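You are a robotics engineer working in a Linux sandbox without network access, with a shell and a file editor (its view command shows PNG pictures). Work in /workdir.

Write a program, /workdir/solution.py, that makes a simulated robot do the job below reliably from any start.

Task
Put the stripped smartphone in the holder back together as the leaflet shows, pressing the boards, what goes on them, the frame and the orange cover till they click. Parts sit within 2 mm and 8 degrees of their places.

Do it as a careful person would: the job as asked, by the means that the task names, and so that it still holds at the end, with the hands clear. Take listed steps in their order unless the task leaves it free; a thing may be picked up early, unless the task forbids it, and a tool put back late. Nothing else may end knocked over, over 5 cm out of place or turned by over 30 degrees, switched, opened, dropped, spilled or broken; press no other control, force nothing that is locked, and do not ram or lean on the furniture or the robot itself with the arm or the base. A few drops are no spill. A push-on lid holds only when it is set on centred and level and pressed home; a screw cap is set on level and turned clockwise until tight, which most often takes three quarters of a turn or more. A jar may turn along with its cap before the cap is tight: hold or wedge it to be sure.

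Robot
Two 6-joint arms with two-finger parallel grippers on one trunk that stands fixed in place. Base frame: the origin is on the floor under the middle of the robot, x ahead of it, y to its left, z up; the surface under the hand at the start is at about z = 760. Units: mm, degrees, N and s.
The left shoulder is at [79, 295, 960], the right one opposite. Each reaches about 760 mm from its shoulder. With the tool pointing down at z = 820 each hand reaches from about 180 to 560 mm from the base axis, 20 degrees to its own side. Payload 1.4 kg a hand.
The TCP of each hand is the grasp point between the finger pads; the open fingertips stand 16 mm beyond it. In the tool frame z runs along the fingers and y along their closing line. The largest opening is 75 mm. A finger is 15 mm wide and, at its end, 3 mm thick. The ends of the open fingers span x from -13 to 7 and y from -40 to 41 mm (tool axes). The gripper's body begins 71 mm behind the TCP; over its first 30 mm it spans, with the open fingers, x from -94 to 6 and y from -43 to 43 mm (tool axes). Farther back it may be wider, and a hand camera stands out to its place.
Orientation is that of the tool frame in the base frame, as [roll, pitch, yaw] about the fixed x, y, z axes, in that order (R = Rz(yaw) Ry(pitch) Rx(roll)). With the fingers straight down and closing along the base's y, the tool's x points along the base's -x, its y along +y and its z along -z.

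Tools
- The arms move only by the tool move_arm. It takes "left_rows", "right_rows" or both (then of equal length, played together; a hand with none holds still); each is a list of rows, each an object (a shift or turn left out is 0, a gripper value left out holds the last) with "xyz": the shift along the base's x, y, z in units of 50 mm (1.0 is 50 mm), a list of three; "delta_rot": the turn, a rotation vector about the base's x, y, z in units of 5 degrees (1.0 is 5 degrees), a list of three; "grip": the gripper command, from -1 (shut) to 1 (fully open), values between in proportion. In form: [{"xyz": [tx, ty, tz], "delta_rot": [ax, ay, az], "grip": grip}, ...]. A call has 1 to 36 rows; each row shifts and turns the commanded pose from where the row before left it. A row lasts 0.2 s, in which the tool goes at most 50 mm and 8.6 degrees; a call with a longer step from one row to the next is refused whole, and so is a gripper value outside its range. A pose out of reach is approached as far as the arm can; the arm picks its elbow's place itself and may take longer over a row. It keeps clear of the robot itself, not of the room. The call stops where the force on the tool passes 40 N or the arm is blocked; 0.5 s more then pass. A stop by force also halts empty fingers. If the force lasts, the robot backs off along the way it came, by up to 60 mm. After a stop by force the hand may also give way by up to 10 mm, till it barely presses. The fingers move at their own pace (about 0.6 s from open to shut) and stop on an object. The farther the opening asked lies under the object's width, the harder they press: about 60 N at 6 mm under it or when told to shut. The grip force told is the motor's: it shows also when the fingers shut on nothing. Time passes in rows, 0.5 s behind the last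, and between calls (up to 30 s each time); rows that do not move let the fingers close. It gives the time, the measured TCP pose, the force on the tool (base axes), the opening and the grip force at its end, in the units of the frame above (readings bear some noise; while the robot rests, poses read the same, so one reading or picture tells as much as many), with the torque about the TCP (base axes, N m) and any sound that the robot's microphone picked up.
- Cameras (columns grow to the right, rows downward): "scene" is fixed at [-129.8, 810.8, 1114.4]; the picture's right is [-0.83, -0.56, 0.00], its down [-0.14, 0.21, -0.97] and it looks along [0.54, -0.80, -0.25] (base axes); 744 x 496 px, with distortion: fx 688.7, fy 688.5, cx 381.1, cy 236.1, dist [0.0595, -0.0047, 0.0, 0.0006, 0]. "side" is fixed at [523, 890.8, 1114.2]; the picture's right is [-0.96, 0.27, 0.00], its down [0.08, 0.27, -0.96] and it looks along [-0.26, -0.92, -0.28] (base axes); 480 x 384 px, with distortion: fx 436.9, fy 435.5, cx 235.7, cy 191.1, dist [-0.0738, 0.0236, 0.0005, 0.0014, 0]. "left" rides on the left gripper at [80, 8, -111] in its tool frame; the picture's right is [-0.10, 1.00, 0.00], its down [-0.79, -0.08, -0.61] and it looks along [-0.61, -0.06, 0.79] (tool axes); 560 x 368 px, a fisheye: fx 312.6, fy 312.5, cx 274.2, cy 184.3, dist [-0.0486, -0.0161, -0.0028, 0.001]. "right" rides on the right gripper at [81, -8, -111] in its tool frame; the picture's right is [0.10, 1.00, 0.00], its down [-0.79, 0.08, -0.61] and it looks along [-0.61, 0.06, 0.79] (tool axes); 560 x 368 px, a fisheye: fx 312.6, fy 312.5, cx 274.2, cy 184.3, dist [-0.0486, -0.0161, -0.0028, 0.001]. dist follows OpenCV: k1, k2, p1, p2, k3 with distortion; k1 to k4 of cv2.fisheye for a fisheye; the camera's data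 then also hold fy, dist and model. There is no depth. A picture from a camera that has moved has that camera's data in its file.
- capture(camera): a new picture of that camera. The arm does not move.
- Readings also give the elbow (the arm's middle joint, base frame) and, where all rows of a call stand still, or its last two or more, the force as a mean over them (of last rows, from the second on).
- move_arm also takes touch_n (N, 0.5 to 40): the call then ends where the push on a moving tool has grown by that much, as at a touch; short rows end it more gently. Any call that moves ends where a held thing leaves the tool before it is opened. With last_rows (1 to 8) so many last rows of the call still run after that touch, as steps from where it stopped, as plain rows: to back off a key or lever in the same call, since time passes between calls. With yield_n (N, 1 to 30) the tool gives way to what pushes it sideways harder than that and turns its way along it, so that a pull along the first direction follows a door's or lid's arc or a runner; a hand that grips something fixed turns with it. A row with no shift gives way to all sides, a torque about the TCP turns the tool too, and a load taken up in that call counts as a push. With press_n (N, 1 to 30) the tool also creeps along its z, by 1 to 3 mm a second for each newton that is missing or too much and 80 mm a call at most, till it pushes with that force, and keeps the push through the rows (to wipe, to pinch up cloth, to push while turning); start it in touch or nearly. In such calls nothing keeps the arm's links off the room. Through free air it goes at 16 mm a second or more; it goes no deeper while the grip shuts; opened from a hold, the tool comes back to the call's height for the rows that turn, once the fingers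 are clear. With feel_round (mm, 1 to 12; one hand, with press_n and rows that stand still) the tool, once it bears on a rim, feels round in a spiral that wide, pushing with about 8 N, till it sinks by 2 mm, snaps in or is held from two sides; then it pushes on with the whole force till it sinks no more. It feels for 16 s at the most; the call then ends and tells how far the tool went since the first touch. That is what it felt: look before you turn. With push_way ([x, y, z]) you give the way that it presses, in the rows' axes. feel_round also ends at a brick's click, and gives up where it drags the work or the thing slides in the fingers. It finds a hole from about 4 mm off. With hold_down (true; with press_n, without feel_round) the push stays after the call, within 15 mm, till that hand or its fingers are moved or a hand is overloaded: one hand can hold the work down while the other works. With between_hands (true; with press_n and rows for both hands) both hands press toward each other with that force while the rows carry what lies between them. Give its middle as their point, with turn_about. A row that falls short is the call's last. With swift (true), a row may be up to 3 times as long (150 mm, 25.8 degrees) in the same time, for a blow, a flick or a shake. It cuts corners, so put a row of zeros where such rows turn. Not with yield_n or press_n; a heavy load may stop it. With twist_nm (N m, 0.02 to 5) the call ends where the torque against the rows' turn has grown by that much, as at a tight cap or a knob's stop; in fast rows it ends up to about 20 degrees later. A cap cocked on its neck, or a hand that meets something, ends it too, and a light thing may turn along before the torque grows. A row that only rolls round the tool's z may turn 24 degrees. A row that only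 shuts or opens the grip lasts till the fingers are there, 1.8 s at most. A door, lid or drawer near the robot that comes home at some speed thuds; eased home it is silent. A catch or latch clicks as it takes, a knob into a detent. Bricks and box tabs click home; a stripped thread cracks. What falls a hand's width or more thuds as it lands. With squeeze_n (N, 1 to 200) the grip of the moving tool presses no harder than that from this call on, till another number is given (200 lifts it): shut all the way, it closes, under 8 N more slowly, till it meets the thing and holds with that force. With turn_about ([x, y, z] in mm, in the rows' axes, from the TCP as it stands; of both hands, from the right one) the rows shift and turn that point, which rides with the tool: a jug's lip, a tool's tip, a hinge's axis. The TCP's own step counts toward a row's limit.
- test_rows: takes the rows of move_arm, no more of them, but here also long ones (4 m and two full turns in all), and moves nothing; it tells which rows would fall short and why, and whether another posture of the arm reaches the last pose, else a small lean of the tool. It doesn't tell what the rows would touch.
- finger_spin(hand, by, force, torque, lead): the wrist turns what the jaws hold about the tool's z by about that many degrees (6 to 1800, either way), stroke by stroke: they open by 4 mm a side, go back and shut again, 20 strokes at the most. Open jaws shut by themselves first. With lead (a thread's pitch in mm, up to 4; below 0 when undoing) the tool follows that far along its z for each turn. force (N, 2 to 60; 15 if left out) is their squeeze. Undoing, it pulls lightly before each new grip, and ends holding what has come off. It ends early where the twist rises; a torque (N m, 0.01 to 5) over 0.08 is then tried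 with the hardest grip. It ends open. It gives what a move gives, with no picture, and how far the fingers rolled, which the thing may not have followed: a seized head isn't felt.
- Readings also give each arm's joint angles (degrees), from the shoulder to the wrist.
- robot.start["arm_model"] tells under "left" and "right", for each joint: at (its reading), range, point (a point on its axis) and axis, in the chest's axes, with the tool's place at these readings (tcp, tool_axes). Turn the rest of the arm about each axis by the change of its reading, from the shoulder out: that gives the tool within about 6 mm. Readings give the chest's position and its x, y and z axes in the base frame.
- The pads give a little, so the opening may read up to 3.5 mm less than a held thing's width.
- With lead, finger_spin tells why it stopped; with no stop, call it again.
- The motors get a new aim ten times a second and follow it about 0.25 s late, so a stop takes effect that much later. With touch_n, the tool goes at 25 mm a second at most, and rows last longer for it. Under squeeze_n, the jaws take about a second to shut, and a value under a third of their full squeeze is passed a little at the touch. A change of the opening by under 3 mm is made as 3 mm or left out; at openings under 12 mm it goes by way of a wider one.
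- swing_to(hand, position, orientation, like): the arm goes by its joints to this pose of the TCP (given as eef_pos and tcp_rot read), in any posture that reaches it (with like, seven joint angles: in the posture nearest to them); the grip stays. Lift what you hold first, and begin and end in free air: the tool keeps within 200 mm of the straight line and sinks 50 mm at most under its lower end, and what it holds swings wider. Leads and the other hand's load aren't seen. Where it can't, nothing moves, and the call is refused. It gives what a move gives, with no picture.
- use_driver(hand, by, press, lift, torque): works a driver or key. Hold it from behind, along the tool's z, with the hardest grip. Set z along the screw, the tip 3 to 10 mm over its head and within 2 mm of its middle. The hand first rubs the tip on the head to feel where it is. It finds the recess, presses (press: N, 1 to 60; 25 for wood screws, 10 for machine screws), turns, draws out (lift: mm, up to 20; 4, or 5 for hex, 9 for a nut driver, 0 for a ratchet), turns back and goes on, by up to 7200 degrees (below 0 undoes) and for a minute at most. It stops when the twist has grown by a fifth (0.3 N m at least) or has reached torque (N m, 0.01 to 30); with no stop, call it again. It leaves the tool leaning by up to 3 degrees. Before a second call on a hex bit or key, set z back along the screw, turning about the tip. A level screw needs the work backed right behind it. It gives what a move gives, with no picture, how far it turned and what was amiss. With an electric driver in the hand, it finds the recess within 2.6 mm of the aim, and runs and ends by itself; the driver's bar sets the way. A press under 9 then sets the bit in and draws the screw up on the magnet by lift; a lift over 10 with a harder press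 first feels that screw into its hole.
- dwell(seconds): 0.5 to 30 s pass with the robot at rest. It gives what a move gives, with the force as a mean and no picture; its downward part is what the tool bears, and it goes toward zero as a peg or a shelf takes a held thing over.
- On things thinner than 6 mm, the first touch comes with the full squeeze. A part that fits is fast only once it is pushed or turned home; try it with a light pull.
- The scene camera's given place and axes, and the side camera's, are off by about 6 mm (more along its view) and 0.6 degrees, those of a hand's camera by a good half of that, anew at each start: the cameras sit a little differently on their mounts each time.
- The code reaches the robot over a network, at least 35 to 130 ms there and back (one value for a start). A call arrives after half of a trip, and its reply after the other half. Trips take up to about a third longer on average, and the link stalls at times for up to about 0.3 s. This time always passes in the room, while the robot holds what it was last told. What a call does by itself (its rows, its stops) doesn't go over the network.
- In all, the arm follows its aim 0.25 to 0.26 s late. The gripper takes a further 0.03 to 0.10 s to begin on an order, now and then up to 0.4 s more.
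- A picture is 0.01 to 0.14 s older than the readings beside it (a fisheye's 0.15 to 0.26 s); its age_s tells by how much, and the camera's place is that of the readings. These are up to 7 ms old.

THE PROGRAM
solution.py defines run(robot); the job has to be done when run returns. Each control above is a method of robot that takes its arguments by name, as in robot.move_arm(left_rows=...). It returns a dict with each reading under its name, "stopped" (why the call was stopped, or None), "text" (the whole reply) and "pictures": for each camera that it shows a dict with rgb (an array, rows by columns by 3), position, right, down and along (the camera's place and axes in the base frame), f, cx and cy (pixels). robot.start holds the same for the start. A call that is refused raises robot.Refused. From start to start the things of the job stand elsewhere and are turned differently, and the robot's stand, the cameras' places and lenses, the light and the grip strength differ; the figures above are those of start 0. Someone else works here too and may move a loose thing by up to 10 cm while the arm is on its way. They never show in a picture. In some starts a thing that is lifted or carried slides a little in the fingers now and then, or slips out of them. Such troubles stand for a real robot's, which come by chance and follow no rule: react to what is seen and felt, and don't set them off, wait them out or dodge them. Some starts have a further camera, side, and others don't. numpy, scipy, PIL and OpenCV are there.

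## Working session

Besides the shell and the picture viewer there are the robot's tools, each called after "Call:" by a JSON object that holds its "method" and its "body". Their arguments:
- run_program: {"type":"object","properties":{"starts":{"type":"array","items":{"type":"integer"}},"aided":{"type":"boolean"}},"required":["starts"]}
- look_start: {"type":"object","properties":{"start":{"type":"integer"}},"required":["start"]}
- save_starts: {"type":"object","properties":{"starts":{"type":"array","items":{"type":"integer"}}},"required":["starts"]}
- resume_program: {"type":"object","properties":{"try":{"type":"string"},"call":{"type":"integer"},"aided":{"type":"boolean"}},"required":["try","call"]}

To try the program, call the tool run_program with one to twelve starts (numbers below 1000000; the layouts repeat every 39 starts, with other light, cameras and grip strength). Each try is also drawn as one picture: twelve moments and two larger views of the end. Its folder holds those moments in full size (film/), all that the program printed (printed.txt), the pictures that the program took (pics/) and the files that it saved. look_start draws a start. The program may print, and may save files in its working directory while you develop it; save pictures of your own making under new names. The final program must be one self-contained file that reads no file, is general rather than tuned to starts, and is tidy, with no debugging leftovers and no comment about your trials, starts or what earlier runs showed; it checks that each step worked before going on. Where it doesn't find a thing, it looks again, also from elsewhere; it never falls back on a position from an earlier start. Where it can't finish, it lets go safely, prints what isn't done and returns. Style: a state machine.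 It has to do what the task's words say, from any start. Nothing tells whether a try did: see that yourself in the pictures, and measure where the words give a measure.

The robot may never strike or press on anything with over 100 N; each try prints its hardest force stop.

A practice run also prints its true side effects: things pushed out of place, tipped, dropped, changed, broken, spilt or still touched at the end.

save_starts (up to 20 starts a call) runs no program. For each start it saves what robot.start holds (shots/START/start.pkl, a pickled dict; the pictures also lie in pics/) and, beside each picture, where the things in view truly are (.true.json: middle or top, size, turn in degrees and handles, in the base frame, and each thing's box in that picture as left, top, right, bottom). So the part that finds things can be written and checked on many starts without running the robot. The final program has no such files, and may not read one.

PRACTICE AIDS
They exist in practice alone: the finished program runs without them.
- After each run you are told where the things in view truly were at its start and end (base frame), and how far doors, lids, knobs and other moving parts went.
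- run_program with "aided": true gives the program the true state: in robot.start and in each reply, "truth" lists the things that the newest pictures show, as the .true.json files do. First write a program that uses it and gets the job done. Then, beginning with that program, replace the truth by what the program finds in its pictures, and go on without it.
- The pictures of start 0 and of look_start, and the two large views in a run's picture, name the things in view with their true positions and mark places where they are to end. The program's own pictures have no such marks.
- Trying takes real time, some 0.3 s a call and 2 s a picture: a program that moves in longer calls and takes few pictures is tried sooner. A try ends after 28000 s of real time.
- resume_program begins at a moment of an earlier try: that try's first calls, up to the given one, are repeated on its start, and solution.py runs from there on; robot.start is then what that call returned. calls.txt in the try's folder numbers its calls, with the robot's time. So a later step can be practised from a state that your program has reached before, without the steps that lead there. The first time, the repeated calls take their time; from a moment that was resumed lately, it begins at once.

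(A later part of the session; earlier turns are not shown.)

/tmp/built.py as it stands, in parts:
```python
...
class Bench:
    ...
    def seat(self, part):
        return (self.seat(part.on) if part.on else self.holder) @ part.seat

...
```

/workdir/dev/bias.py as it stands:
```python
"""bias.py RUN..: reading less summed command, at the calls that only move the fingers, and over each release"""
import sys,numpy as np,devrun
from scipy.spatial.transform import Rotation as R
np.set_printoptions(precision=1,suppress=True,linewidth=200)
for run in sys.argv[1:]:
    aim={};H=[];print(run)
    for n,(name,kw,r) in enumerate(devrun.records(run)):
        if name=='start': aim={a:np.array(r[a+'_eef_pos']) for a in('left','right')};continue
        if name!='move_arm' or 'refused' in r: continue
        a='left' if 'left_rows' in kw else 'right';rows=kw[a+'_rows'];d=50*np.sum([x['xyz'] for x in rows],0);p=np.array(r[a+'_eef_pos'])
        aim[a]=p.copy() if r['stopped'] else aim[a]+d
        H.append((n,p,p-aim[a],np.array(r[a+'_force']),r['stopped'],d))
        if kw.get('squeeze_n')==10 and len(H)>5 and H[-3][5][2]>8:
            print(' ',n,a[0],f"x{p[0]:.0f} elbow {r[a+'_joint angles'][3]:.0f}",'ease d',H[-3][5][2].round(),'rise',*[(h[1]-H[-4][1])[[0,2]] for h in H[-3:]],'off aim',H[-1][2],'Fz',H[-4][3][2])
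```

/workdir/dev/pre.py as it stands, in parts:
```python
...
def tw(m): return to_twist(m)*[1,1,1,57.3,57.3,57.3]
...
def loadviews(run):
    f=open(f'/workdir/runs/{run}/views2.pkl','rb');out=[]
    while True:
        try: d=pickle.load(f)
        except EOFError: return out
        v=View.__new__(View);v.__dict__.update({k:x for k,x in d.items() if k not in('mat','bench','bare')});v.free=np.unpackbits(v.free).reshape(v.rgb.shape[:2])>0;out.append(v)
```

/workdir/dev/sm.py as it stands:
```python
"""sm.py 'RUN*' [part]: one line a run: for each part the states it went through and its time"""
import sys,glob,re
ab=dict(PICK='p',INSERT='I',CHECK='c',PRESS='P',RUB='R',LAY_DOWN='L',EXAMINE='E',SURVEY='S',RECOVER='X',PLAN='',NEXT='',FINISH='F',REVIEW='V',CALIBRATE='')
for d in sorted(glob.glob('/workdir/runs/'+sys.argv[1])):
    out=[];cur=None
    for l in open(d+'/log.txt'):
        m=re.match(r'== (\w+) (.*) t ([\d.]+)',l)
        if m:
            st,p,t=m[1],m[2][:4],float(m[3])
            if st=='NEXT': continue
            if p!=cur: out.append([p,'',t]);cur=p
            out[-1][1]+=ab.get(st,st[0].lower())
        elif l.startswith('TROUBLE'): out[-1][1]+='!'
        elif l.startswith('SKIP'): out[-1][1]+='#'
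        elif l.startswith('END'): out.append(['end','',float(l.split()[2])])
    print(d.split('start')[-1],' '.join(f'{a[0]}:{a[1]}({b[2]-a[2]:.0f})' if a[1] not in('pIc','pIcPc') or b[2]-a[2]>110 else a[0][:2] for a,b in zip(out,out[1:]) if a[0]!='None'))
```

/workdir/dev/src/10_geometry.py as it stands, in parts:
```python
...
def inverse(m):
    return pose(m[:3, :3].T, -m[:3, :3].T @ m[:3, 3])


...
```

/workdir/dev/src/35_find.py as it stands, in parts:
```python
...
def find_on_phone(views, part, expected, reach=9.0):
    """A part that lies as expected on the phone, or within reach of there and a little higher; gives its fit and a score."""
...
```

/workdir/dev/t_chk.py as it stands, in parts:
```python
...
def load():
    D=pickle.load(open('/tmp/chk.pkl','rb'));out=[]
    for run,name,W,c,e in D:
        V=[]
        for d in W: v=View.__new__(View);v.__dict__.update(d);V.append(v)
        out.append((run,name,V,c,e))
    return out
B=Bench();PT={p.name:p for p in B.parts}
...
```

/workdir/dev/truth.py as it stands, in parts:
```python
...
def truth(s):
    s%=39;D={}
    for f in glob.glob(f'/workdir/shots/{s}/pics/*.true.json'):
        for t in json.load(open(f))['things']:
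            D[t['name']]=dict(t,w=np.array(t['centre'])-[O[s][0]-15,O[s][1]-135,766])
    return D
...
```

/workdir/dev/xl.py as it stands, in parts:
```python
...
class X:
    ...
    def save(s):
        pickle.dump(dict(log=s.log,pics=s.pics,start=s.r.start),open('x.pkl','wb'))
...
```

```bash
cd /workdir/dev; ls ../runs | tail -14; python bias.py 029_start162 029_start170 029_start180 | cut -c1-190
```

```text
027_start155
028_start30
029_start156
029_start162
029_start167
029_start169
029_start170
029_start174
029_start178
029_start180
029_start182
029_start186
029_start192
029_start194
029_start162
  77 r x319 elbow 106 ease d 11.0 rise [0.6 0.9] [0.7 0.8] [0.8 0.8] off aim [-1.7  0.7 -1.8] Fz 4.6
  166 r x423 elbow 58 ease d 18.0 rise [0.9 1.2] [0.6 1.3] [0.7 1.3] off aim [-1.1 -0.6  1.6] Fz 4.7
  246 l x394 elbow 91 ease d 19.0 rise [1.  1.1] [0.9 1. ] [0.9 1.1] off aim [-1.5 -0.3 -2. ] Fz 5.1
  292 l x410 elbow 60 ease d 18.0 rise [0.2 1.9] [3.3 7.2] [3.5 7.2] off aim [ 1.1 -2.2  3.7] Fz 5.2
  456 r x423 elbow 86 ease d 15.0 rise [0.3 1.6] [0.6 1. ] [-0.2  0.8] off aim [-0.9  0.7 -1.3] Fz 3.6
  508 r x411 elbow 83 ease d 53.0 rise [-0.9  3.3] [-1.1  3.6] [-1.3  3.8] off aim [-1.3  0.4  1.2] Fz 21.0
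  564 l x409 elbow 48 ease d 74.0 rise [1.7 5.3] [2.1 6.7] [1.8 7. ] off aim [-4.3 -0.1 -3.4] Fz 18.9
  613 r x419 elbow 64 ease d 17.0 rise [-0.3  1.2] [-0.1  1.3] [-0.8  1.4] off aim [-1.5 -0.3 -0.1] Fz 3.7
  688 r x395 elbow 72 ease d 17.0 rise [-0.3  1.5] [-1.1  1.4] [-1.2  1.7] off aim [-1.7  1.   1.6] Fz 5.2
  745 l x418 elbow 50 ease d 73.0 rise [0.6 5.1] [1.1 7.1] [1.3 6.9] off aim [-1.7  1.7 -3.3] Fz 19.5
  820 r x398 elbow 68 ease d 60.0 rise [-0.6  4. ] [-0.4  4. ] [-0.3  5. ] off aim [-0.1  1.7  0.8] Fz 18.7
  871 r x396 elbow 90 ease d 50.0 rise [-0.1  3.4] [-0.2  3.5] [-0.9  3. ] off aim [-1.5  1.  -2. ] Fz 20.2
  918 r x402 elbow 66 ease d 17.0 rise [-0.6  1.9] [-1.  2.] [-1.5  1.9] off aim [-1.4 -0.1 -2.2] Fz 4.2
  997 r x407 elbow 71 ease d 61.0 rise [1.  3.6] [1.3 4.1] [0.1 4.2] off aim [-2.2  2.6  2.4] Fz 20.6
  1042 l x410 elbow 55 ease d 74.0 rise [1.9 5.2] [2.4 5.7] [3.9 5.9] off aim [ 1.1  1.  -2. ] Fz 20.8
  1110 r x411 elbow 104 ease d 59.0 rise [5.  8.3] [5.3 9. ] [5.8 9.1] off aim [-1.7  2.6  0.7] Fz 26.7
029_start170
  83 r x421 elbow 59 ease d 19.0 rise [-0.5  1.4] [-0.3  2.8] [-0.3  2.7] off aim [ 0.1 -1.1  1.3] Fz 4.7
  138 l x303 elbow 109 ease d 11.0 rise [0.2 0.4] [0.3 0.3] [-0.2  0.4] off aim [-1.7  1.  -1.5] Fz 5.0
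  241 r x390 elbow 70 ease d 17.0 rise [0.7 1.2] [1.1 1.3] [1.2 1.9] off aim [-1.6 -2.5 -2.4] Fz 5.5
  284 r x409 elbow 59 ease d 18.0 rise [0.4 1.3] [0.5 1.5] [0.8 1.7] off aim [ 0.4 -0.2  0. ] Fz 5.1
  325 r x425 elbow 88 ease d 15.0 rise [0.3 1.3] [0.7 1.5] [-0.4  1.3] off aim [ 0.7 -0.8 -1. ] Fz 5.8
  379 r x407 elbow 86 ease d 50.0 rise [-0.3  4.2] [-1.1  4.3] [-1.4  4.5] off aim [-2.7 -1.1 -2.3] Fz 22.0
  429 l x408 elbow 42 ease d 97.0 rise [3.1 7.1] [3.4 7.5] [3.8 7.7] off aim [ 0.5 -0.2  0.2] Fz 28.9
  463 r x420 elbow 74 ease d 18.0 rise [0.3 1.5] [0.1 1.5] [0.8 1.2] off aim [-0.9 -1.5 -4.7] Fz 4.7
  517 r x397 elbow 75 ease d 17.0 rise [-0.4  1.2] [-0.4  1.5] [0.7 1.4] off aim [ 0.5 -2.  -0. ] Fz 8.1
  581 r x418 elbow 66 ease d 66.0 rise [-0.5  4.9] [-0.5  5.4] [0.1 5.1] off aim [ 0.7 -0.9 -1.7] Fz 22.3
  624 r x396 elbow 71 ease d 61.0 rise [-0.7  4.7] [-1.1  5. ] [-0.5  6.6] off aim [-0.2 -1.1 -1.2] Fz 19.9
  720 r x396 elbow 108 ease d 44.0 rise [2.7 4.4] [2.5 4.7] [2.2 4.9] off aim [-0.3 -0.9 -4.1] Fz 18.4
  760 r x408 elbow 83 ease d 17.0 rise [0.4 1. ] [0.5 1.1] [0.5 1. ] off aim [-0.5  0.3 -3.6] Fz 7.2
  868 r x409 elbow 87 ease d 57.0 rise [1.7 4.3] [1.6 4.7] [3.  5.4] off aim [ 2.5 -1.5 -5.3] Fz 19.2
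  960 l x410 elbow 68 ease d 76.0 rise [2.2 4.1] [2.1 4.6] [2.3 4.6] off aim [-1.   0.7 -3.5] Fz 20.2
  994 r x408 elbow 116 ease d 87.0 rise [5.6 8.4] [5.9 9.2] [6.6 9.4] off aim [ 1.7 -2.9 -5.1] Fz 23.8
029_start180
  211 l x477 elbow 84 ease d 19.0 rise [0.9 1.7] [0.5 1.5] [0.5 1.5] off aim [-2.9 -0.3 -0.3] Fz 7.8
  271 l x443 elbow 96 ease d 18.0 rise [0.8 1.2] [0.8 1.1] [0.9 1.2] off aim [-2.2 -0.3 -2.5] Fz 7.1
  340 l x461 elbow 72 ease d 15.0 rise [0.2 1.2] [0.  1.1] [0.1 1.1] off aim [-2.5 -0.7 -6.1] Fz 6.0
  462 l x477 elbow 51 ease d 22.0 rise [-0.7  1.4] [-0.7  1.7] [-0.6  1.8] off aim [-3.2 -1.  -0.7] Fz 4.8
  607 l x475 elbow 74 ease d 22.0 rise [0.7 1.4] [1.1 1.5] [1.3 1.3] off aim [-1.8 -1.1 -3.3] Fz 4.9
  660 r x458 elbow 63 ease d 83.0 rise [2.7 4.7] [2.7 5.2] [2.6 5.4] off aim [ 0.1 -1.1  1.3] Fz 22.7
```

```bash
cd /workdir/dev; cat rn.py; python rn.py 029_start162 278 295 | cut -c1-260
```

```text
"""rn.py RUN n0 n1: calls by number, with the aim's summed shift"""
import sys,numpy as np,devrun
np.set_printoptions(precision=1,suppress=True,linewidth=200)
run,n0,n1=sys.argv[1],int(sys.argv[2]),int(sys.argv[3])
for n,(name,kw,r) in enumerate(devrun.records(run)):
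    if n<n0: continue
    if n>n1: break
    if name!='move_arm': print(n,name[:3],end=' | ');continue
    a='left' if 'left_rows' in kw else 'right';rows=kw[a+'_rows']
    if 'refused' in r: print(n,r);continue
    print(n,r['t'],a[0],len(rows),'' if 'grip' not in rows[0] else f"g{(rows[0]['grip']+1)*37.5:.1f}",kw.get('squeeze_n',''),'d',50*np.sum([x['xyz'] for x in rows],0),np.array(r[a+'_eef_pos']),np.array(r[a+'_joint angles'])[[0,1,3,4,5,6]],'F',np.array(r[a+'_force']),'w',r[a+'_width'],r[a+'_grasp_force'],(r['stopped'] or '')[:70],r.get('heard') or '')
278 469.9 l 3   d [-0.   0.6 -1. ] [408.2  -4.5 807.9] [36.5 47.3 77.5 43.6 85.2 33.2] F [-2.   0.2 -1. ] w 5.8 56.3  
279 471.1 l 3   d [ 0.6 -0.3  2.4] [409.4  -4.4 812.1] [36.4 46.7 77.7 43.6 85.2 33.1] F [-1.1 -0.2 -0.3] w 5.8 56.3  
280 472.7 l 5   d [-0.1 -0.1 -7.9] [407.9  -3.8 806.8] [36.4 47.4 77.7 43.4 85.1 33.1] F [-2.5  1.9  1.2] w 5.8 56.2  
281 cap | 282 473.8 l 2   d [ -5.4   7.  -10.1] [408.   -3.4 806.5] [36.4 47.5 77.6 43.6 85.3 33.1] F [-2.   0.8  3.8] w 5.8 56.7  
283 474.9 l 2   d [-13.5   2.3  -2. ] [404.2  -3.1 805.8] [36.5 47.5 77.6 44.2 84.9 33.1] F [-2.4  3.   1.7] w 5.8 56.9  
284 475.9 l 2   d [-3.1 11.4 -2.7] [404.4  -1.5 805.8] [36.4 47.5 77.6 44.4 85.2 33. ] F [ 3.9 -3.3  3.7] w 5.8 56.4  
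285 476.8 l 2   d [-0.2  1.2 -0.2] [404.4  -0.7 805.5] [36.4 47.6 77.6 44.6 85.2 33. ] F [-0.3 -0.4  1.8] w 5.8 56.5  
286 cap | 287 478.4 l 4   d [ 0.7 -0.2 -6.4] [404.4  -3.7 803.4] [37.5 56.3 61.8 59.3 87.6 33.4] F [-3.2  1.8  4.8] w 5.8 56.2  
288 479.5 l 3   d [ 19.2 -18.1   2.6] [406.1  -5.7 803.6] [37.6 56.5 61.3 59.3 87.7 33.7] F [-4.   3.5  5.2] w 5.8 56.5  
289 cap | 290 480.7 l 2   d [-1.  -4.7 18.3] [406.3  -5.7 805.5] [37.6 56.4 61.1 59.6 87.7 33.7] F [-5.5  5.1  0.7] w 5.8 56.7  
291 481.5 l 1   d [0.2 0.  1.9] [409.4  -7.8 810.8] [37.5 56.4 59.7 60.2 87.6 33.7] F [-3.9  2.2 -0.7] w 5.8 56.6  
292 482.7 l 3 g9.4 10 d [0. 0. 0.] [409.6  -8.1 810.8] [37.6 56.4 59.7 60.2 87.7 33.7] F [-0.1  0.3  0. ] w 9.5 0.1  
293 484.9 l 8   d [ 3.5 -2.2 23.3] [412.2  -9.4 833.8] [37.5 55.3 56.6 63.9 87.7 33.7] F [-1.4  1.5 -0.3] w 9.5 0.1  
294 487.3 l 7 g55.6 45 d [0. 0. 0.] [412.5  -9.6 834.2] [37.5 55.3 56.5 63.9 87.7 33.7] F [ 1.4 -1.2  0.1] w 55.3 0.1  
295 cap | 
```

```bash
cd /workdir/dev; python sm.py '029*'; cat mkchk.py t_chk.py; sed -n 1,140p src/30_view.py
```

```text
156 he se ea vi ch lo si shie:pIcRcPc(95) wi main:EpLpIc(108) lo ba li co mi re
162 head:EpXEpLEpLEpIc(272) self:EpIc(120) earp:pIcESESSE#(289) vi ch lo si sh wide:EpIc(68) main:pXEpIc(110) lo ba li co mi rear:pIcPc(112)
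167 head:pLpIc(151) se ea vibr:pEEpIc(87) ch lo sim :pILpIcPc(276) sh wide:EpLEpLEpIc(187) main:ppIc(65) lo ba link:pXESEESE#(193) conn:pXEpIc(76) mid :pIc(120) rear:pLpIc(97)
169 head:EpIc(111) se ea vi ch lo si sh wide:EpIc(90) ma lo ba link:pEEpIcPcVcPcV(122) sim :cPcV(27) shie:cPcV(28) loud:cPcV(28) char:cPcV(31) wide:cPcV(30) main:cPcV(27) logi:cPcV(34) conn:pIcPcVcPcV(94) sim :cPcV(32) shie:cPcV(28) wide:cPcV(29) main:cPcV(28) logi:cPcV(32) link:cPcV(24) loud:cPcV(33) char:cPcV(32) mi rear:pLpIc(104)
170 he self:EEEEEpLESEpLEpIc(310) ea vi ch lo si sh wide:EpIc(78) main:pIcPcVcPcV(116) shie:cPc(18) lo batt:pIcRc(81) li conn:pXEpIc(73) mid :pIc(122) re
174 he self:pILpIcRcRc(242) earp:EpIcRcRcRcpLpIc(286) vibr:ESEpLEpLEpLEpIc(333) ch lo si shie:pIcPc(165) wide:pIcPcRcPcpIc(272) main:pESpIc(136) lo ba link:pIcPcVcPcV(99) loud:cPcV(26) shie:cPcV(25) char:cPcV(31) sim :cPcV(26) main:cPcV(34) wide:cPcV(26) logi:cPcV(26)
178 head:EpLEpLEpLEpLEpILpIcRcRc(568) self:pIcRc(107) ea vibr:EpIc(74) ch lo sim :pIcPc(131) shie:pIcPc(113) wi main:EpIc(165) lo ba li conn:pIcPc(120) mid :pILpEEpIc(264) rear:pL(45)
180 head:EpXEpL!XESEpLEpLEpIcRc(426) self:pIcRcRc(100) ea vibr:pEpIcESpLpIc(402) ch logi:pESSSSSSSSSSF(635)
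182 he self:EpIc(68) earp:pLpIc(110) vibr:EpIc(64) ch lo si sh wi main:EpLEpLEpIc(183) lo ba li co mi rear:pIcPc(116)
186 head:pIc(113) se ea vibr:pIcRc(142) char:pLpIc(105) lo sim :pIcPc(138) shie:pIcPcESESE#(263) wide:EEpLpIc(204) main:EpIc(96) loud:EpIc(160) batt:ESEpLpIc(306) link:pI!XESpXEEpXE!#(204) conn:ESE(88)
192 head:pLpIcRc(185) self:pIcRcRcRcRcpESE#(251) earp:pLpIcRcRc(157) vi ch logi:pIcPc(131) sim :pILpIcESESEp#(546) shie:pILpXEpIcPc(334) wi main:E(17) conn:ppEEE(59) main:ESE(94) mid :pL(44) main:pE#(23)
194 he self:pILpIc(197) earp:EpLEpLEppLEppLEpIc(336) vibr:ppXEpIc(106) ch lo si sh wi ma loud:EpIc(77) batt:pIcRc(87) li co mi re
"""collects the pairs of views of each CHECK into /tmp/chk.pkl"""
from pre import *
import glob,re
out=[]
for d in sorted(glob.glob('/workdir/runs/'+sys.argv[1])):
    run=d.split('/')[-1];V=loadviews(run);T={};t=0
    for n,(name,kw,r) in enumerate(devrun.records(run)): t=r.get('t',t);T[n]=t
    L=open(d+'/log.txt').read().split('== ')
    for a,b in zip(L,L[1:]):
        m=re.match(r'CHECK (.*) t ([\d.]+)',a)
        if m and 'check share' in a:
            t1=float(re.search(r' t ([\d.]+)',b)[1]);W=[v for v in V if float(m[2])<T[v.n]<=t1 and v.tag[1]==m[1]][:2]
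            if len(W)==2: out.append((run,m[1],W,a.split('check ')[1].strip(),b.split()[0]))
pickle.dump([(a,b,[v.__dict__ for v in W],c,e) for a,b,W,c,e in out],open('/tmp/chk.pkl','wb'));print(len(out))
from over import *
def load():
    D=pickle.load(open('/tmp/chk.pkl','rb'));out=[]
    for run,name,W,c,e in D:
        V=[]
        for d in W: v=View.__new__(View);v.__dict__.update(d);V.append(v)
        out.append((run,name,V,c,e))
    return out
B=Bench();PT={p.name:p for p in B.parts}
if __name__=='__main__':
    R=[];t0=time.time()
    for run,name,V,c,e in load():
        p=PT[name];g=B.seat(p);f,s=find_on_phone(V,p,g);R.append((name,run[-3:],V[0].n,s,f.share,tw(inverse(g)@f.pose),f.pose,c,e))
    pickle.dump(R,open('/tmp/chkres.pkl','wb'));print(time.time()-t0)
    for p in B.parts:
        X=[r for r in R if r[0]==p.name]
        ok=[r for r in X if np.abs(r[5][:2]).max()<1.3 and r[5][2]<1.9 and np.abs(r[5][3:5]).max()<6]
        print(p.name,len(X),'near seat: score',np.sort([r[3] for r in ok])[[0,len(ok)//2,-1]] if ok else '','z',np.sort([r[5][2] for r in ok]).round(1))
        for r in X:
            if not any(r is k for k in ok): print('    ',r[1],r[2],f'{r[3]:.2f} {r[4]:.2f}',r[5].round(1),r[8])


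# ---------------------------------------------------------------- pictures

MAT_SHADE, TABLE_SHADE, WOOD_SHADE = np.float32([[0.36, 0.92, 1.09], [0.28, 0.24, 0.21], [1.35, 1.0, 0.33]])
BENCH_SPREAD, TINT_CELL = np.float32([[0.14, 0.045, 0.03], [0.08, 0.022, 0.017]])


def tint(shades):
    """Colours as brightness (log), red over green, and green over blue."""
    red, green, blue = np.moveaxis(shades, -1, 0)
    whole = red + green + blue + 0.2
    return np.stack([np.log(whole), (red - green) / whole, (green - blue) / whole], -1)


def likeness(change, spread):
    """From 0 to 1: how little a difference of tints is."""
    change = change / spread
    return (1 + np.einsum("...i,...i", change, change) / 10) ** -3


def average(image, weight, reach, otherwise):
    """The weighted mean round each pixel, and how much weight there is."""
    both = np.dstack([image * weight[..., None], weight]).astype(np.float32)
    both = cv2.GaussianBlur(cv2.resize(both, None, fx=0.25, fy=0.25, interpolation=cv2.INTER_AREA), (0, 0), reach / 4)
    both = cv2.resize(both, weight.shape[::-1])
    return (both[..., :-1] + 0.02 * otherwise) / (both[..., -1:] + 0.02), both[..., -1:]


@functools.cache
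def fisheye_rays(shape, fx, fy, cx, cy, *dist):
    """The line of sight of each pixel."""
    v, u = np.indices(shape)
    flat = np.stack([(u - cx) / fx, (v - cy) / fy], -1)
    angles = np.linspace(0, 1.3, 200)
    angle = np.interp(np.linalg.norm(flat, axis=2), angles * np.polyval([*dist[::-1], 1], angles ** 2), angles)
    return np.float32(np.dstack([unit(flat) * np.sin(angle)[..., None], np.cos(angle)]))


class View:
    """A picture with its lens and its camera's pose."""

    def __init__(self, picture):
        self.rgb = picture["rgb"]
        self.focal = np.array([picture["f"], picture.get("fy", picture["f"])])
        self.centre = np.array([picture["cx"], picture["cy"]])
        self.dist = np.array(picture.get("dist", np.zeros(5)), float)
        self.fisheye = picture.get("model") == "fisheye"
        axes = np.array([picture["right"], picture["down"], picture["along"]]).T
        self.camera = pose(Rotation.from_matrix(axes).as_matrix(), picture["position"])
        self.free = np.zeros(self.rgb.shape[:2], bool)
        self.free[4:-4, 4:-4] = True
        self.q = self.opening = self.hand = None

    def shades(self):
        """Its colours with the mat as the standard of light."""
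        image = self.rgb.astype(np.float32)
        mat = (blueness(image) > 0.9) & self.free
        if mat.sum() < 200:
            mat = self.free
        else:
            cast = np.median(image[mat][:, 1] / image[mat][:, 2]) / 0.84
            image *= np.float32([1 / cast, 1, cast])
        light = image[..., 1:].mean(2, keepdims=True)
        return image / (average(light, mat, 24, np.median(light[mat]))[0] + 1)

    def tints(self):
        return tint(self.shades)

    def bare(self):
        """The colours of the bench without the things on it, and how much the picture is like that (0 to 1)."""
        mat, fits = self.mat, []
        for colour, region in ((MAT_SHADE, mat), (TABLE_SHADE, ~mat), (WOOD_SHADE, ~mat & self.area(*WOOD_AREA))):
            for slack in (2.2, 1.0):
                weight = likeness(self.tints - tint(colour), slack * BENCH_SPREAD) ** 3 * (region & self.free & self.bench)
                colour, support = average(self.shades, weight, 14, colour)
            fits.append((colour, cv2.GaussianBlur(weight, (0, 0), 2) + support[..., 0]))
        (blue, _), (table, table_support), (wood, wood_support) = fits
        beyond = np.where((table_support > wood_support)[..., None], table, wood)
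        blend = ((self.shades - beyond) * (blue - beyond)).sum(2) / ((blue - beyond) ** 2).sum(2)
        near = cv2.blur(np.float32(mat), (7, 7))
        colours = beyond + (blue - beyond) * np.clip(blend, near > 0.99, near > 0.01)[..., None]
        flank = (cv2.blur(np.float32(self.area(shift(z=TABLE_Z), MAT)), (5, 5)) > 0.01) | (near > 0.01)      # the mat's dark side
        plain = []
        for expected in (colours, 0.3 * blue + 0.1 * beyond):
            change = self.tints - tint(expected)
            change[..., 0] *= np.where(change[..., 0] < 0, np.where(near > 0.99, 0.45, 0.25), 1)      # it may lie in a shadow
            plain.append(likeness(change, BENCH_SPREAD * (1.6 if plain else 1)))
        return colours, np.maximum(plain[0], 0.5 * plain[1] * (flank & (near < 0.99)))

    def usual(self):
        """How common each pixel's tint is on the holder and the phone."""
        cells = np.clip(np.rint((self.tints - (-1.6, -0.5, -0.4)) / TINT_CELL).astype(int), 0, 47)
        cells = np.ravel_multi_index(np.moveaxis(cells, -1, 0), (48,) * 3)
        counts = np.bincount(cells[self.free & self.area(*HOLDER_AREA)], minlength=48 ** 3).reshape((48,) * 3)
        return (78 / TINT_CELL.prod() / (counts.sum() + 1) * gaussian_filter(np.float32(counts), (3, 1, 1))).take(cells)

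    def mat(self):
        return self.area(*MAT_AREA)

    def bench(self):
        """The pixels that show where parts may lie."""
        return self.area(*BENCH_AREA) & ~self.area(*LEAFLET_AREAS[0]) & ~self.area(*LEAFLET_AREAS[1])

    def area(self, plane, bounds):
        """The pixels of a hand's camera that show a rectangle in a plane."""
        camera = inverse(plane) @ self.camera
        x, y, z = np.moveaxis(fisheye_rays(self.free.shape, *self.focal, *self.centre, *self.dist) @ np.float32(camera[:3, :3].T), -1, 0)
        span = -camera[2, 3] / np.minimum(z, -1e-6)
        x, y = camera[0, 3] + span * x, camera[1, 3] + span * y
        return (span > 0) & (x > bounds[0]) & (x < bounds[1]) & (y > bounds[2]) & (y < bounds[3])

    def behind(self, solids):
        """The pixels behind these small convex things."""
        mask = np.zeros(self.free.shape, np.uint8)
        for points in solids:
            if (unit(points - self.eye) @ self.camera[:3, 2]).max() > 0.3:
                cv2.fillConvexPoly(mask, cv2.convexHull(np.rint(self.pixels(points)).astype(np.int32)), 1)
        return mask > 0

    @property
    def eye(self):
        return self.camera[:3, 3]

    def lens(self, points):
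        """Pixels of points in the camera's frame."""
        k, flat, depth = self.dist, points[..., :2], points[..., 2:]
        if self.fisheye:
            radius = np.linalg.norm(flat, axis=-1, keepdims=True) + 1e-9
            angle = np.minimum(np.arctan2(radius, depth), 1.3)
            a2 = angle * angle
            flat = flat * angle * (1 + a2 * (k[0] + a2 * (k[1] + a2 * (k[2] + a2 * k[3])))) / radius
        else:
            flat = np.clip(flat / np.maximum(depth, 1e-3), -1.2, 1.2)
```

```bash
cd /workdir/dev; ls -la /tmp/chk.pkl || python mkchk.py '029*'; cat > t_neg.py <<'E'
from t_chk import *
rng=np.random.default_rng(0);R={};order=[p.name for p in B.parts]
for run,name,V,c,e in load():
    here=B.seat(PT[name])[:3,3]
    for p in B.parts[:12]+B.parts[12:14]:
        g=B.seat(p)
        if order.index(p.name)>order.index(name) and np.linalg.norm((g[:3,3]-here)[:2])<40 and (p.on is None or order.index(p.on.name)<=order.index(name)) and rng.random()<.6:
            f,s=find_on_phone(V,p,g);o=tw(inverse(g)@f.pose);R.setdefault(p.name,[]).append((s,np.abs(o[:2]).max(),f.share))
for n,x in R.items():
    x=np.array(sorted(x,reverse=True));print(n,len(x),'med',np.median(x[:,0]).round(2),'top',x[:5].round(2).tolist(),'near',x[x[:,1]<2.5][:3,0])
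E
time python t_neg.py
```

```text
-rw-r--r-- 1 agent agent 300495286 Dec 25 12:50 /tmp/chk.pkl
earpiece 20 med -0.41 top [[-0.23, 6.69, 0.49], [-0.29, 7.66, 0.47], [-0.35, 1.4, 0.44], [-0.36, 8.64, 0.35], [-0.38, 6.9, 0.44]] near [-0.35 -0.42 -0.48]
logic board 24 med -0.55 top [[-0.46, 12.27, 0.23], [-0.48, 9.05, 0.25], [-0.49, 9.81, 0.25], [-0.49, 9.6, 0.22], [-0.5, 10.16, 0.2]] near [-0.52 -0.54 -0.54]
wide camera 29 med 0.11 top [[0.97, 0.33, 0.86], [0.91, 0.32, 0.77], [0.83, 0.71, 0.74], [0.82, 0.2, 0.77], [0.81, 0.22, 0.74]] near [0.97 0.91 0.83]
connector clip 56 med -0.05 top [[0.46, 0.63, 0.73], [0.43, 0.59, 0.71], [0.38, 0.06, 0.71], [0.38, 0.17, 0.79], [0.36, 0.52, 0.73]] near [0.46 0.43 0.38]
main camera 29 med -0.1 top [[0.34, 0.4, 0.91], [0.29, 0.43, 0.84], [0.29, 0.44, 0.92], [0.28, 0.69, 0.88], [0.27, 0.97, 0.8]] near [0.34 0.29 0.29]
link strip 33 med -0.42 top [[0.9, 0.34, 0.84], [0.9, 2.89, 0.75], [0.88, 0.6, 0.8], [0.85, 1.28, 0.78], [0.77, 0.22, 0.79]] near [0.9  0.88 0.85]
battery 13 med 0.37 top [[0.57, 0.1, 0.76], [0.54, 0.29, 0.73], [0.52, 0.37, 0.69], [0.51, 0.19, 0.73], [0.46, 0.08, 0.73]] near [0.57 0.54 0.52]
selfie camera 12 med -0.4 top [[-0.27, 0.47, 0.6], [-0.29, 8.09, 0.51], [-0.32, 0.7, 0.57], [-0.34, 6.65, 0.42], [-0.35, 7.93, 0.41]] near [-0.27 -0.32 -0.43]
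charging board 8 med -0.59 top [[-0.48, 8.27, 0.21], [-0.55, 1.56, 0.4], [-0.57, 0.23, 0.37], [-0.59, 8.68, 0.3], [-0.6, 1.41, 0.35]] near [-0.55 -0.57 -0.6 ]
shield can 12 med 0.41 top [[0.95, 0.24, 0.9], [0.83, 0.44, 0.87], [0.79, 0.28, 0.84], [0.79, 0.17, 0.75], [0.51, 0.47, 0.69]] near [0.95 0.83 0.79]
sim reader 5 med 0.87 top [[1.11, 0.08, 0.89], [1.04, 0.11, 0.87], [0.87, 0.57, 0.8], [0.08, 0.28, 0.53], [-0.16, 7.18, 0.47]] near [1.11 1.04 0.87]
loudspeaker 1 med 0.5 top [[0.5, 0.91, 0.73]] near [0.5]
real	1m50.711s
user	1m24.194s
sys	0m24.991s
```

```bash
cd /workdir/dev; cat truth.py | head -30; python -c "
from pre import *
for n,t in truth(0).items(): print(n,{k:v for k,v in t.items() if k in('size','w','top','middle')})
"; cat ph.py ins.py
```

```text
import json,glob,numpy as np
from cam import O
def truth(s):
    s%=39;D={}
    for f in glob.glob(f'/workdir/shots/{s}/pics/*.true.json'):
        for t in json.load(open(f))['things']:
            D[t['name']]=dict(t,w=np.array(t['centre'])-[O[s][0]-15,O[s][1]-135,766])
    return D
if __name__=='__main__':
    TT=[truth(s) for s in range(39)]
    for n in TT[0]:
        W=np.array([t[n]['w'] for t in TT]);B=np.array([t[n]['centre'] for t in TT])
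        if W[:,0].std()<1: continue
        d=np.minimum(np.hypot(B[:,0]-60,B[:,1]-300),np.hypot(B[:,0]-60,B[:,1]+300))
        print(n,'x',W[:,0].min(),W[:,0].max(),'y',W[:,1].min(),W[:,1].max(),'reach',np.sort(d)[[0,-3,-2,-1]].round())
        print('    odd',[(s,*t[n]['w'].astype(int).tolist(),int(t[n]['yaw']),t[n]['tilt']) for s,t in enumerate(TT) if t[n]['tilt'] or t[n]['w'][2]<2])
        print('    far',[(s,*t[n]['w'][:2].astype(int).tolist()) for s,t in enumerate(TT) if t[n]['w'][0]>40 and abs(t[n]['w'][1])<240])
    def corners(t):
        a=np.radians(t['yaw']);R=np.array([[np.cos(a),-np.sin(a)],[np.sin(a),np.cos(a)]]);u=np.linspace(-.5,.5,41)
        p=np.vstack([np.c_[u,u*0+k] for k in(-.5,.5)]+[np.c_[u*0+k,u] for k in(-.5,.5)])*t['size'][:2]
        return p@R.T+t['w'][:2]
    G=[]
    for s,t in enumerate(TT):
        t=dict(t,holder=dict(yaw=0,size=[80,177],w=np.zeros(3)));N=list(t);C={n:corners(t[n]) for n in N}
        for i,a in enumerate(N):
            for b in N[:i]:
                d=np.linalg.norm(C[a][:,None]-C[b][None],axis=2).min()
                if d<6: G.append((round(float(d),1),s,a[:6],b[:6]))
    print(sorted(G))
earpiece {'size': [7.0, 14.0, 6.0], 'w': array([ 32., 278.,   3.])}
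selfie camera {'size': [9.0, 9.0, 6.0], 'w': array([ -55., -170.,    3.])}
headphone module {'size': [13.0, 8.0, 6.0], 'w': array([-148., -202.,    3.])}
vibration motor {'size': [10.0, 10.0, 6.0], 'w': array([-98.,  51.,   3.])}
slim battery {'size': [52.0, 48.0, 6.0], 'w': array([  23., -256.,    3.])}
logic board {'size': [35.0, 50.0, 7.0], 'w': array([ 15., 135.,  10.])}
charging board {'size': [22.0, 28.0, 6.0], 'w': array([  30., -135.,   10.])}
main camera {'size': [12.0, 12.0, 7.0], 'w': array([ -8., 336.,   0.])}
wide camera {'size': [10.0, 10.0, 6.0], 'w': array([ 16., 185.,   3.])}
shield can {'size': [14.0, 15.0, 4.0], 'w': array([-150.,  135.,    9.])}
sim reader {'size': [15.0, 13.0, 4.0], 'w': array([-150.,   15.,    9.])}
loudspeaker {'size': [18.0, 12.0, 6.0], 'w': array([ 68., 135.,   3.])}
link strip {'size': [73.0, 7.0, 5.0], 'w': array([-168.,  184.,    3.])}
connector clip {'size': [9.0, 30.0, 4.0], 'w': array([-97., -75.,   9.])}
mid frame {'size': [137.0, 56.0, 11.0], 'w': array([-75., 314.,   5.])}
rear cover {'size': [140.0, 59.0, 11.0], 'w': array([ -57., -269.,    5.])}
"""ph.py RUN [n0 n1 [step]] [-r x0,x1,y0,y1,z]: the phone from straight above in each kept view"""
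from pre import *
from mont import mont
A=sys.argv[1:];R=(-50,50,-80,90,23)
if '-r' in A: i=A.index('-r');R=eval(A[i+1]);del A[i:i+2]
V=loadviews(A[0]);n0,n1,st=(list(map(int,A[1:]))+[0,9999,1][len(A)-1:])
k=min(4,300/max(R[1]-R[0],R[3]-R[2]));x,y=np.arange(R[0],R[1],1/k),np.arange(R[3],R[2],-1/k)
G=np.stack(np.broadcast_arrays(x[None],y[:,None],float(R[4])),-1);ims=[]
for v in V:
    if not n0<=v.n<=n1: continue
    px=v.pixels(G).astype(np.float32)
    if v.shows(px.reshape(-1,2)[::37]).mean()<.35: continue
    im=cv2.remap(v.rgb,px[...,0],px[...,1],cv2.INTER_CUBIC);im=np.clip(im*1.35,0,255).astype(np.uint8);cv2.putText(im,f'{v.n} {(v.tag[1] or "")[:5]}',(2,13),0,.45,(255,255,0),1);ims.append(im)
ims=ims[::st][:60];print(len(ims));mont(ims,max(1,1800//ims[0].shape[1]))
"""ins.py RUN:part[:k] ..: for the k-th release of a part the last three views in the hand and the two of the check"""
from over import *
PT=make_parts();ims=[];last=None
for a in sys.argv[1:]:
    run,name,k=(a.split(':')+['0'])[:3]
    if run!=last: V=loadviews(run);last=run
    p=[q for q in PT if q.name.startswith(name)][0];W=[v for v in V if v.tag[1]==p.name];g=Bench().seat(p)
    I=[i for i in range(1,len(W)) if W[i].held is None and W[i-1].held is not None and np.linalg.norm((W[i-1].hand@W[i-1].held-g)[:2,3])<8][int(k)]
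    for v in W[I-3:I+2]+W[I+1:I+2]:
        h=int(max(26,p.radius*2.3));ims.append(draw(v,p,g,150/h,h,plain=len(ims)%6<5,label=f'{run[-3:]} {v.n}')[:299,:299])
mont(ims,6)
```

```bash
cd /workdir/dev; python - <<'E'
from pre import *
from PIL import Image
V=loadviews('029_start182')
W=[v for v in V if v.tag[1]=='battery'];print([v.n for v in W])
ims=[cv2.resize(np.clip(v.rgb[60:330,100:460]*1.3,0,255).astype(np.uint8),None,fx=2,fy=2,interpolation=cv2.INTER_CUBIC) for v in W[-4:]]
Image.fromarray(np.vstack([np.hstack(ims[:2]),np.hstack(ims[2:])])).save('/tmp/a.png')
E
```

```text
[650, 655, 664, 666, 669, 673, 677, 683, 686, 692, 694]
```

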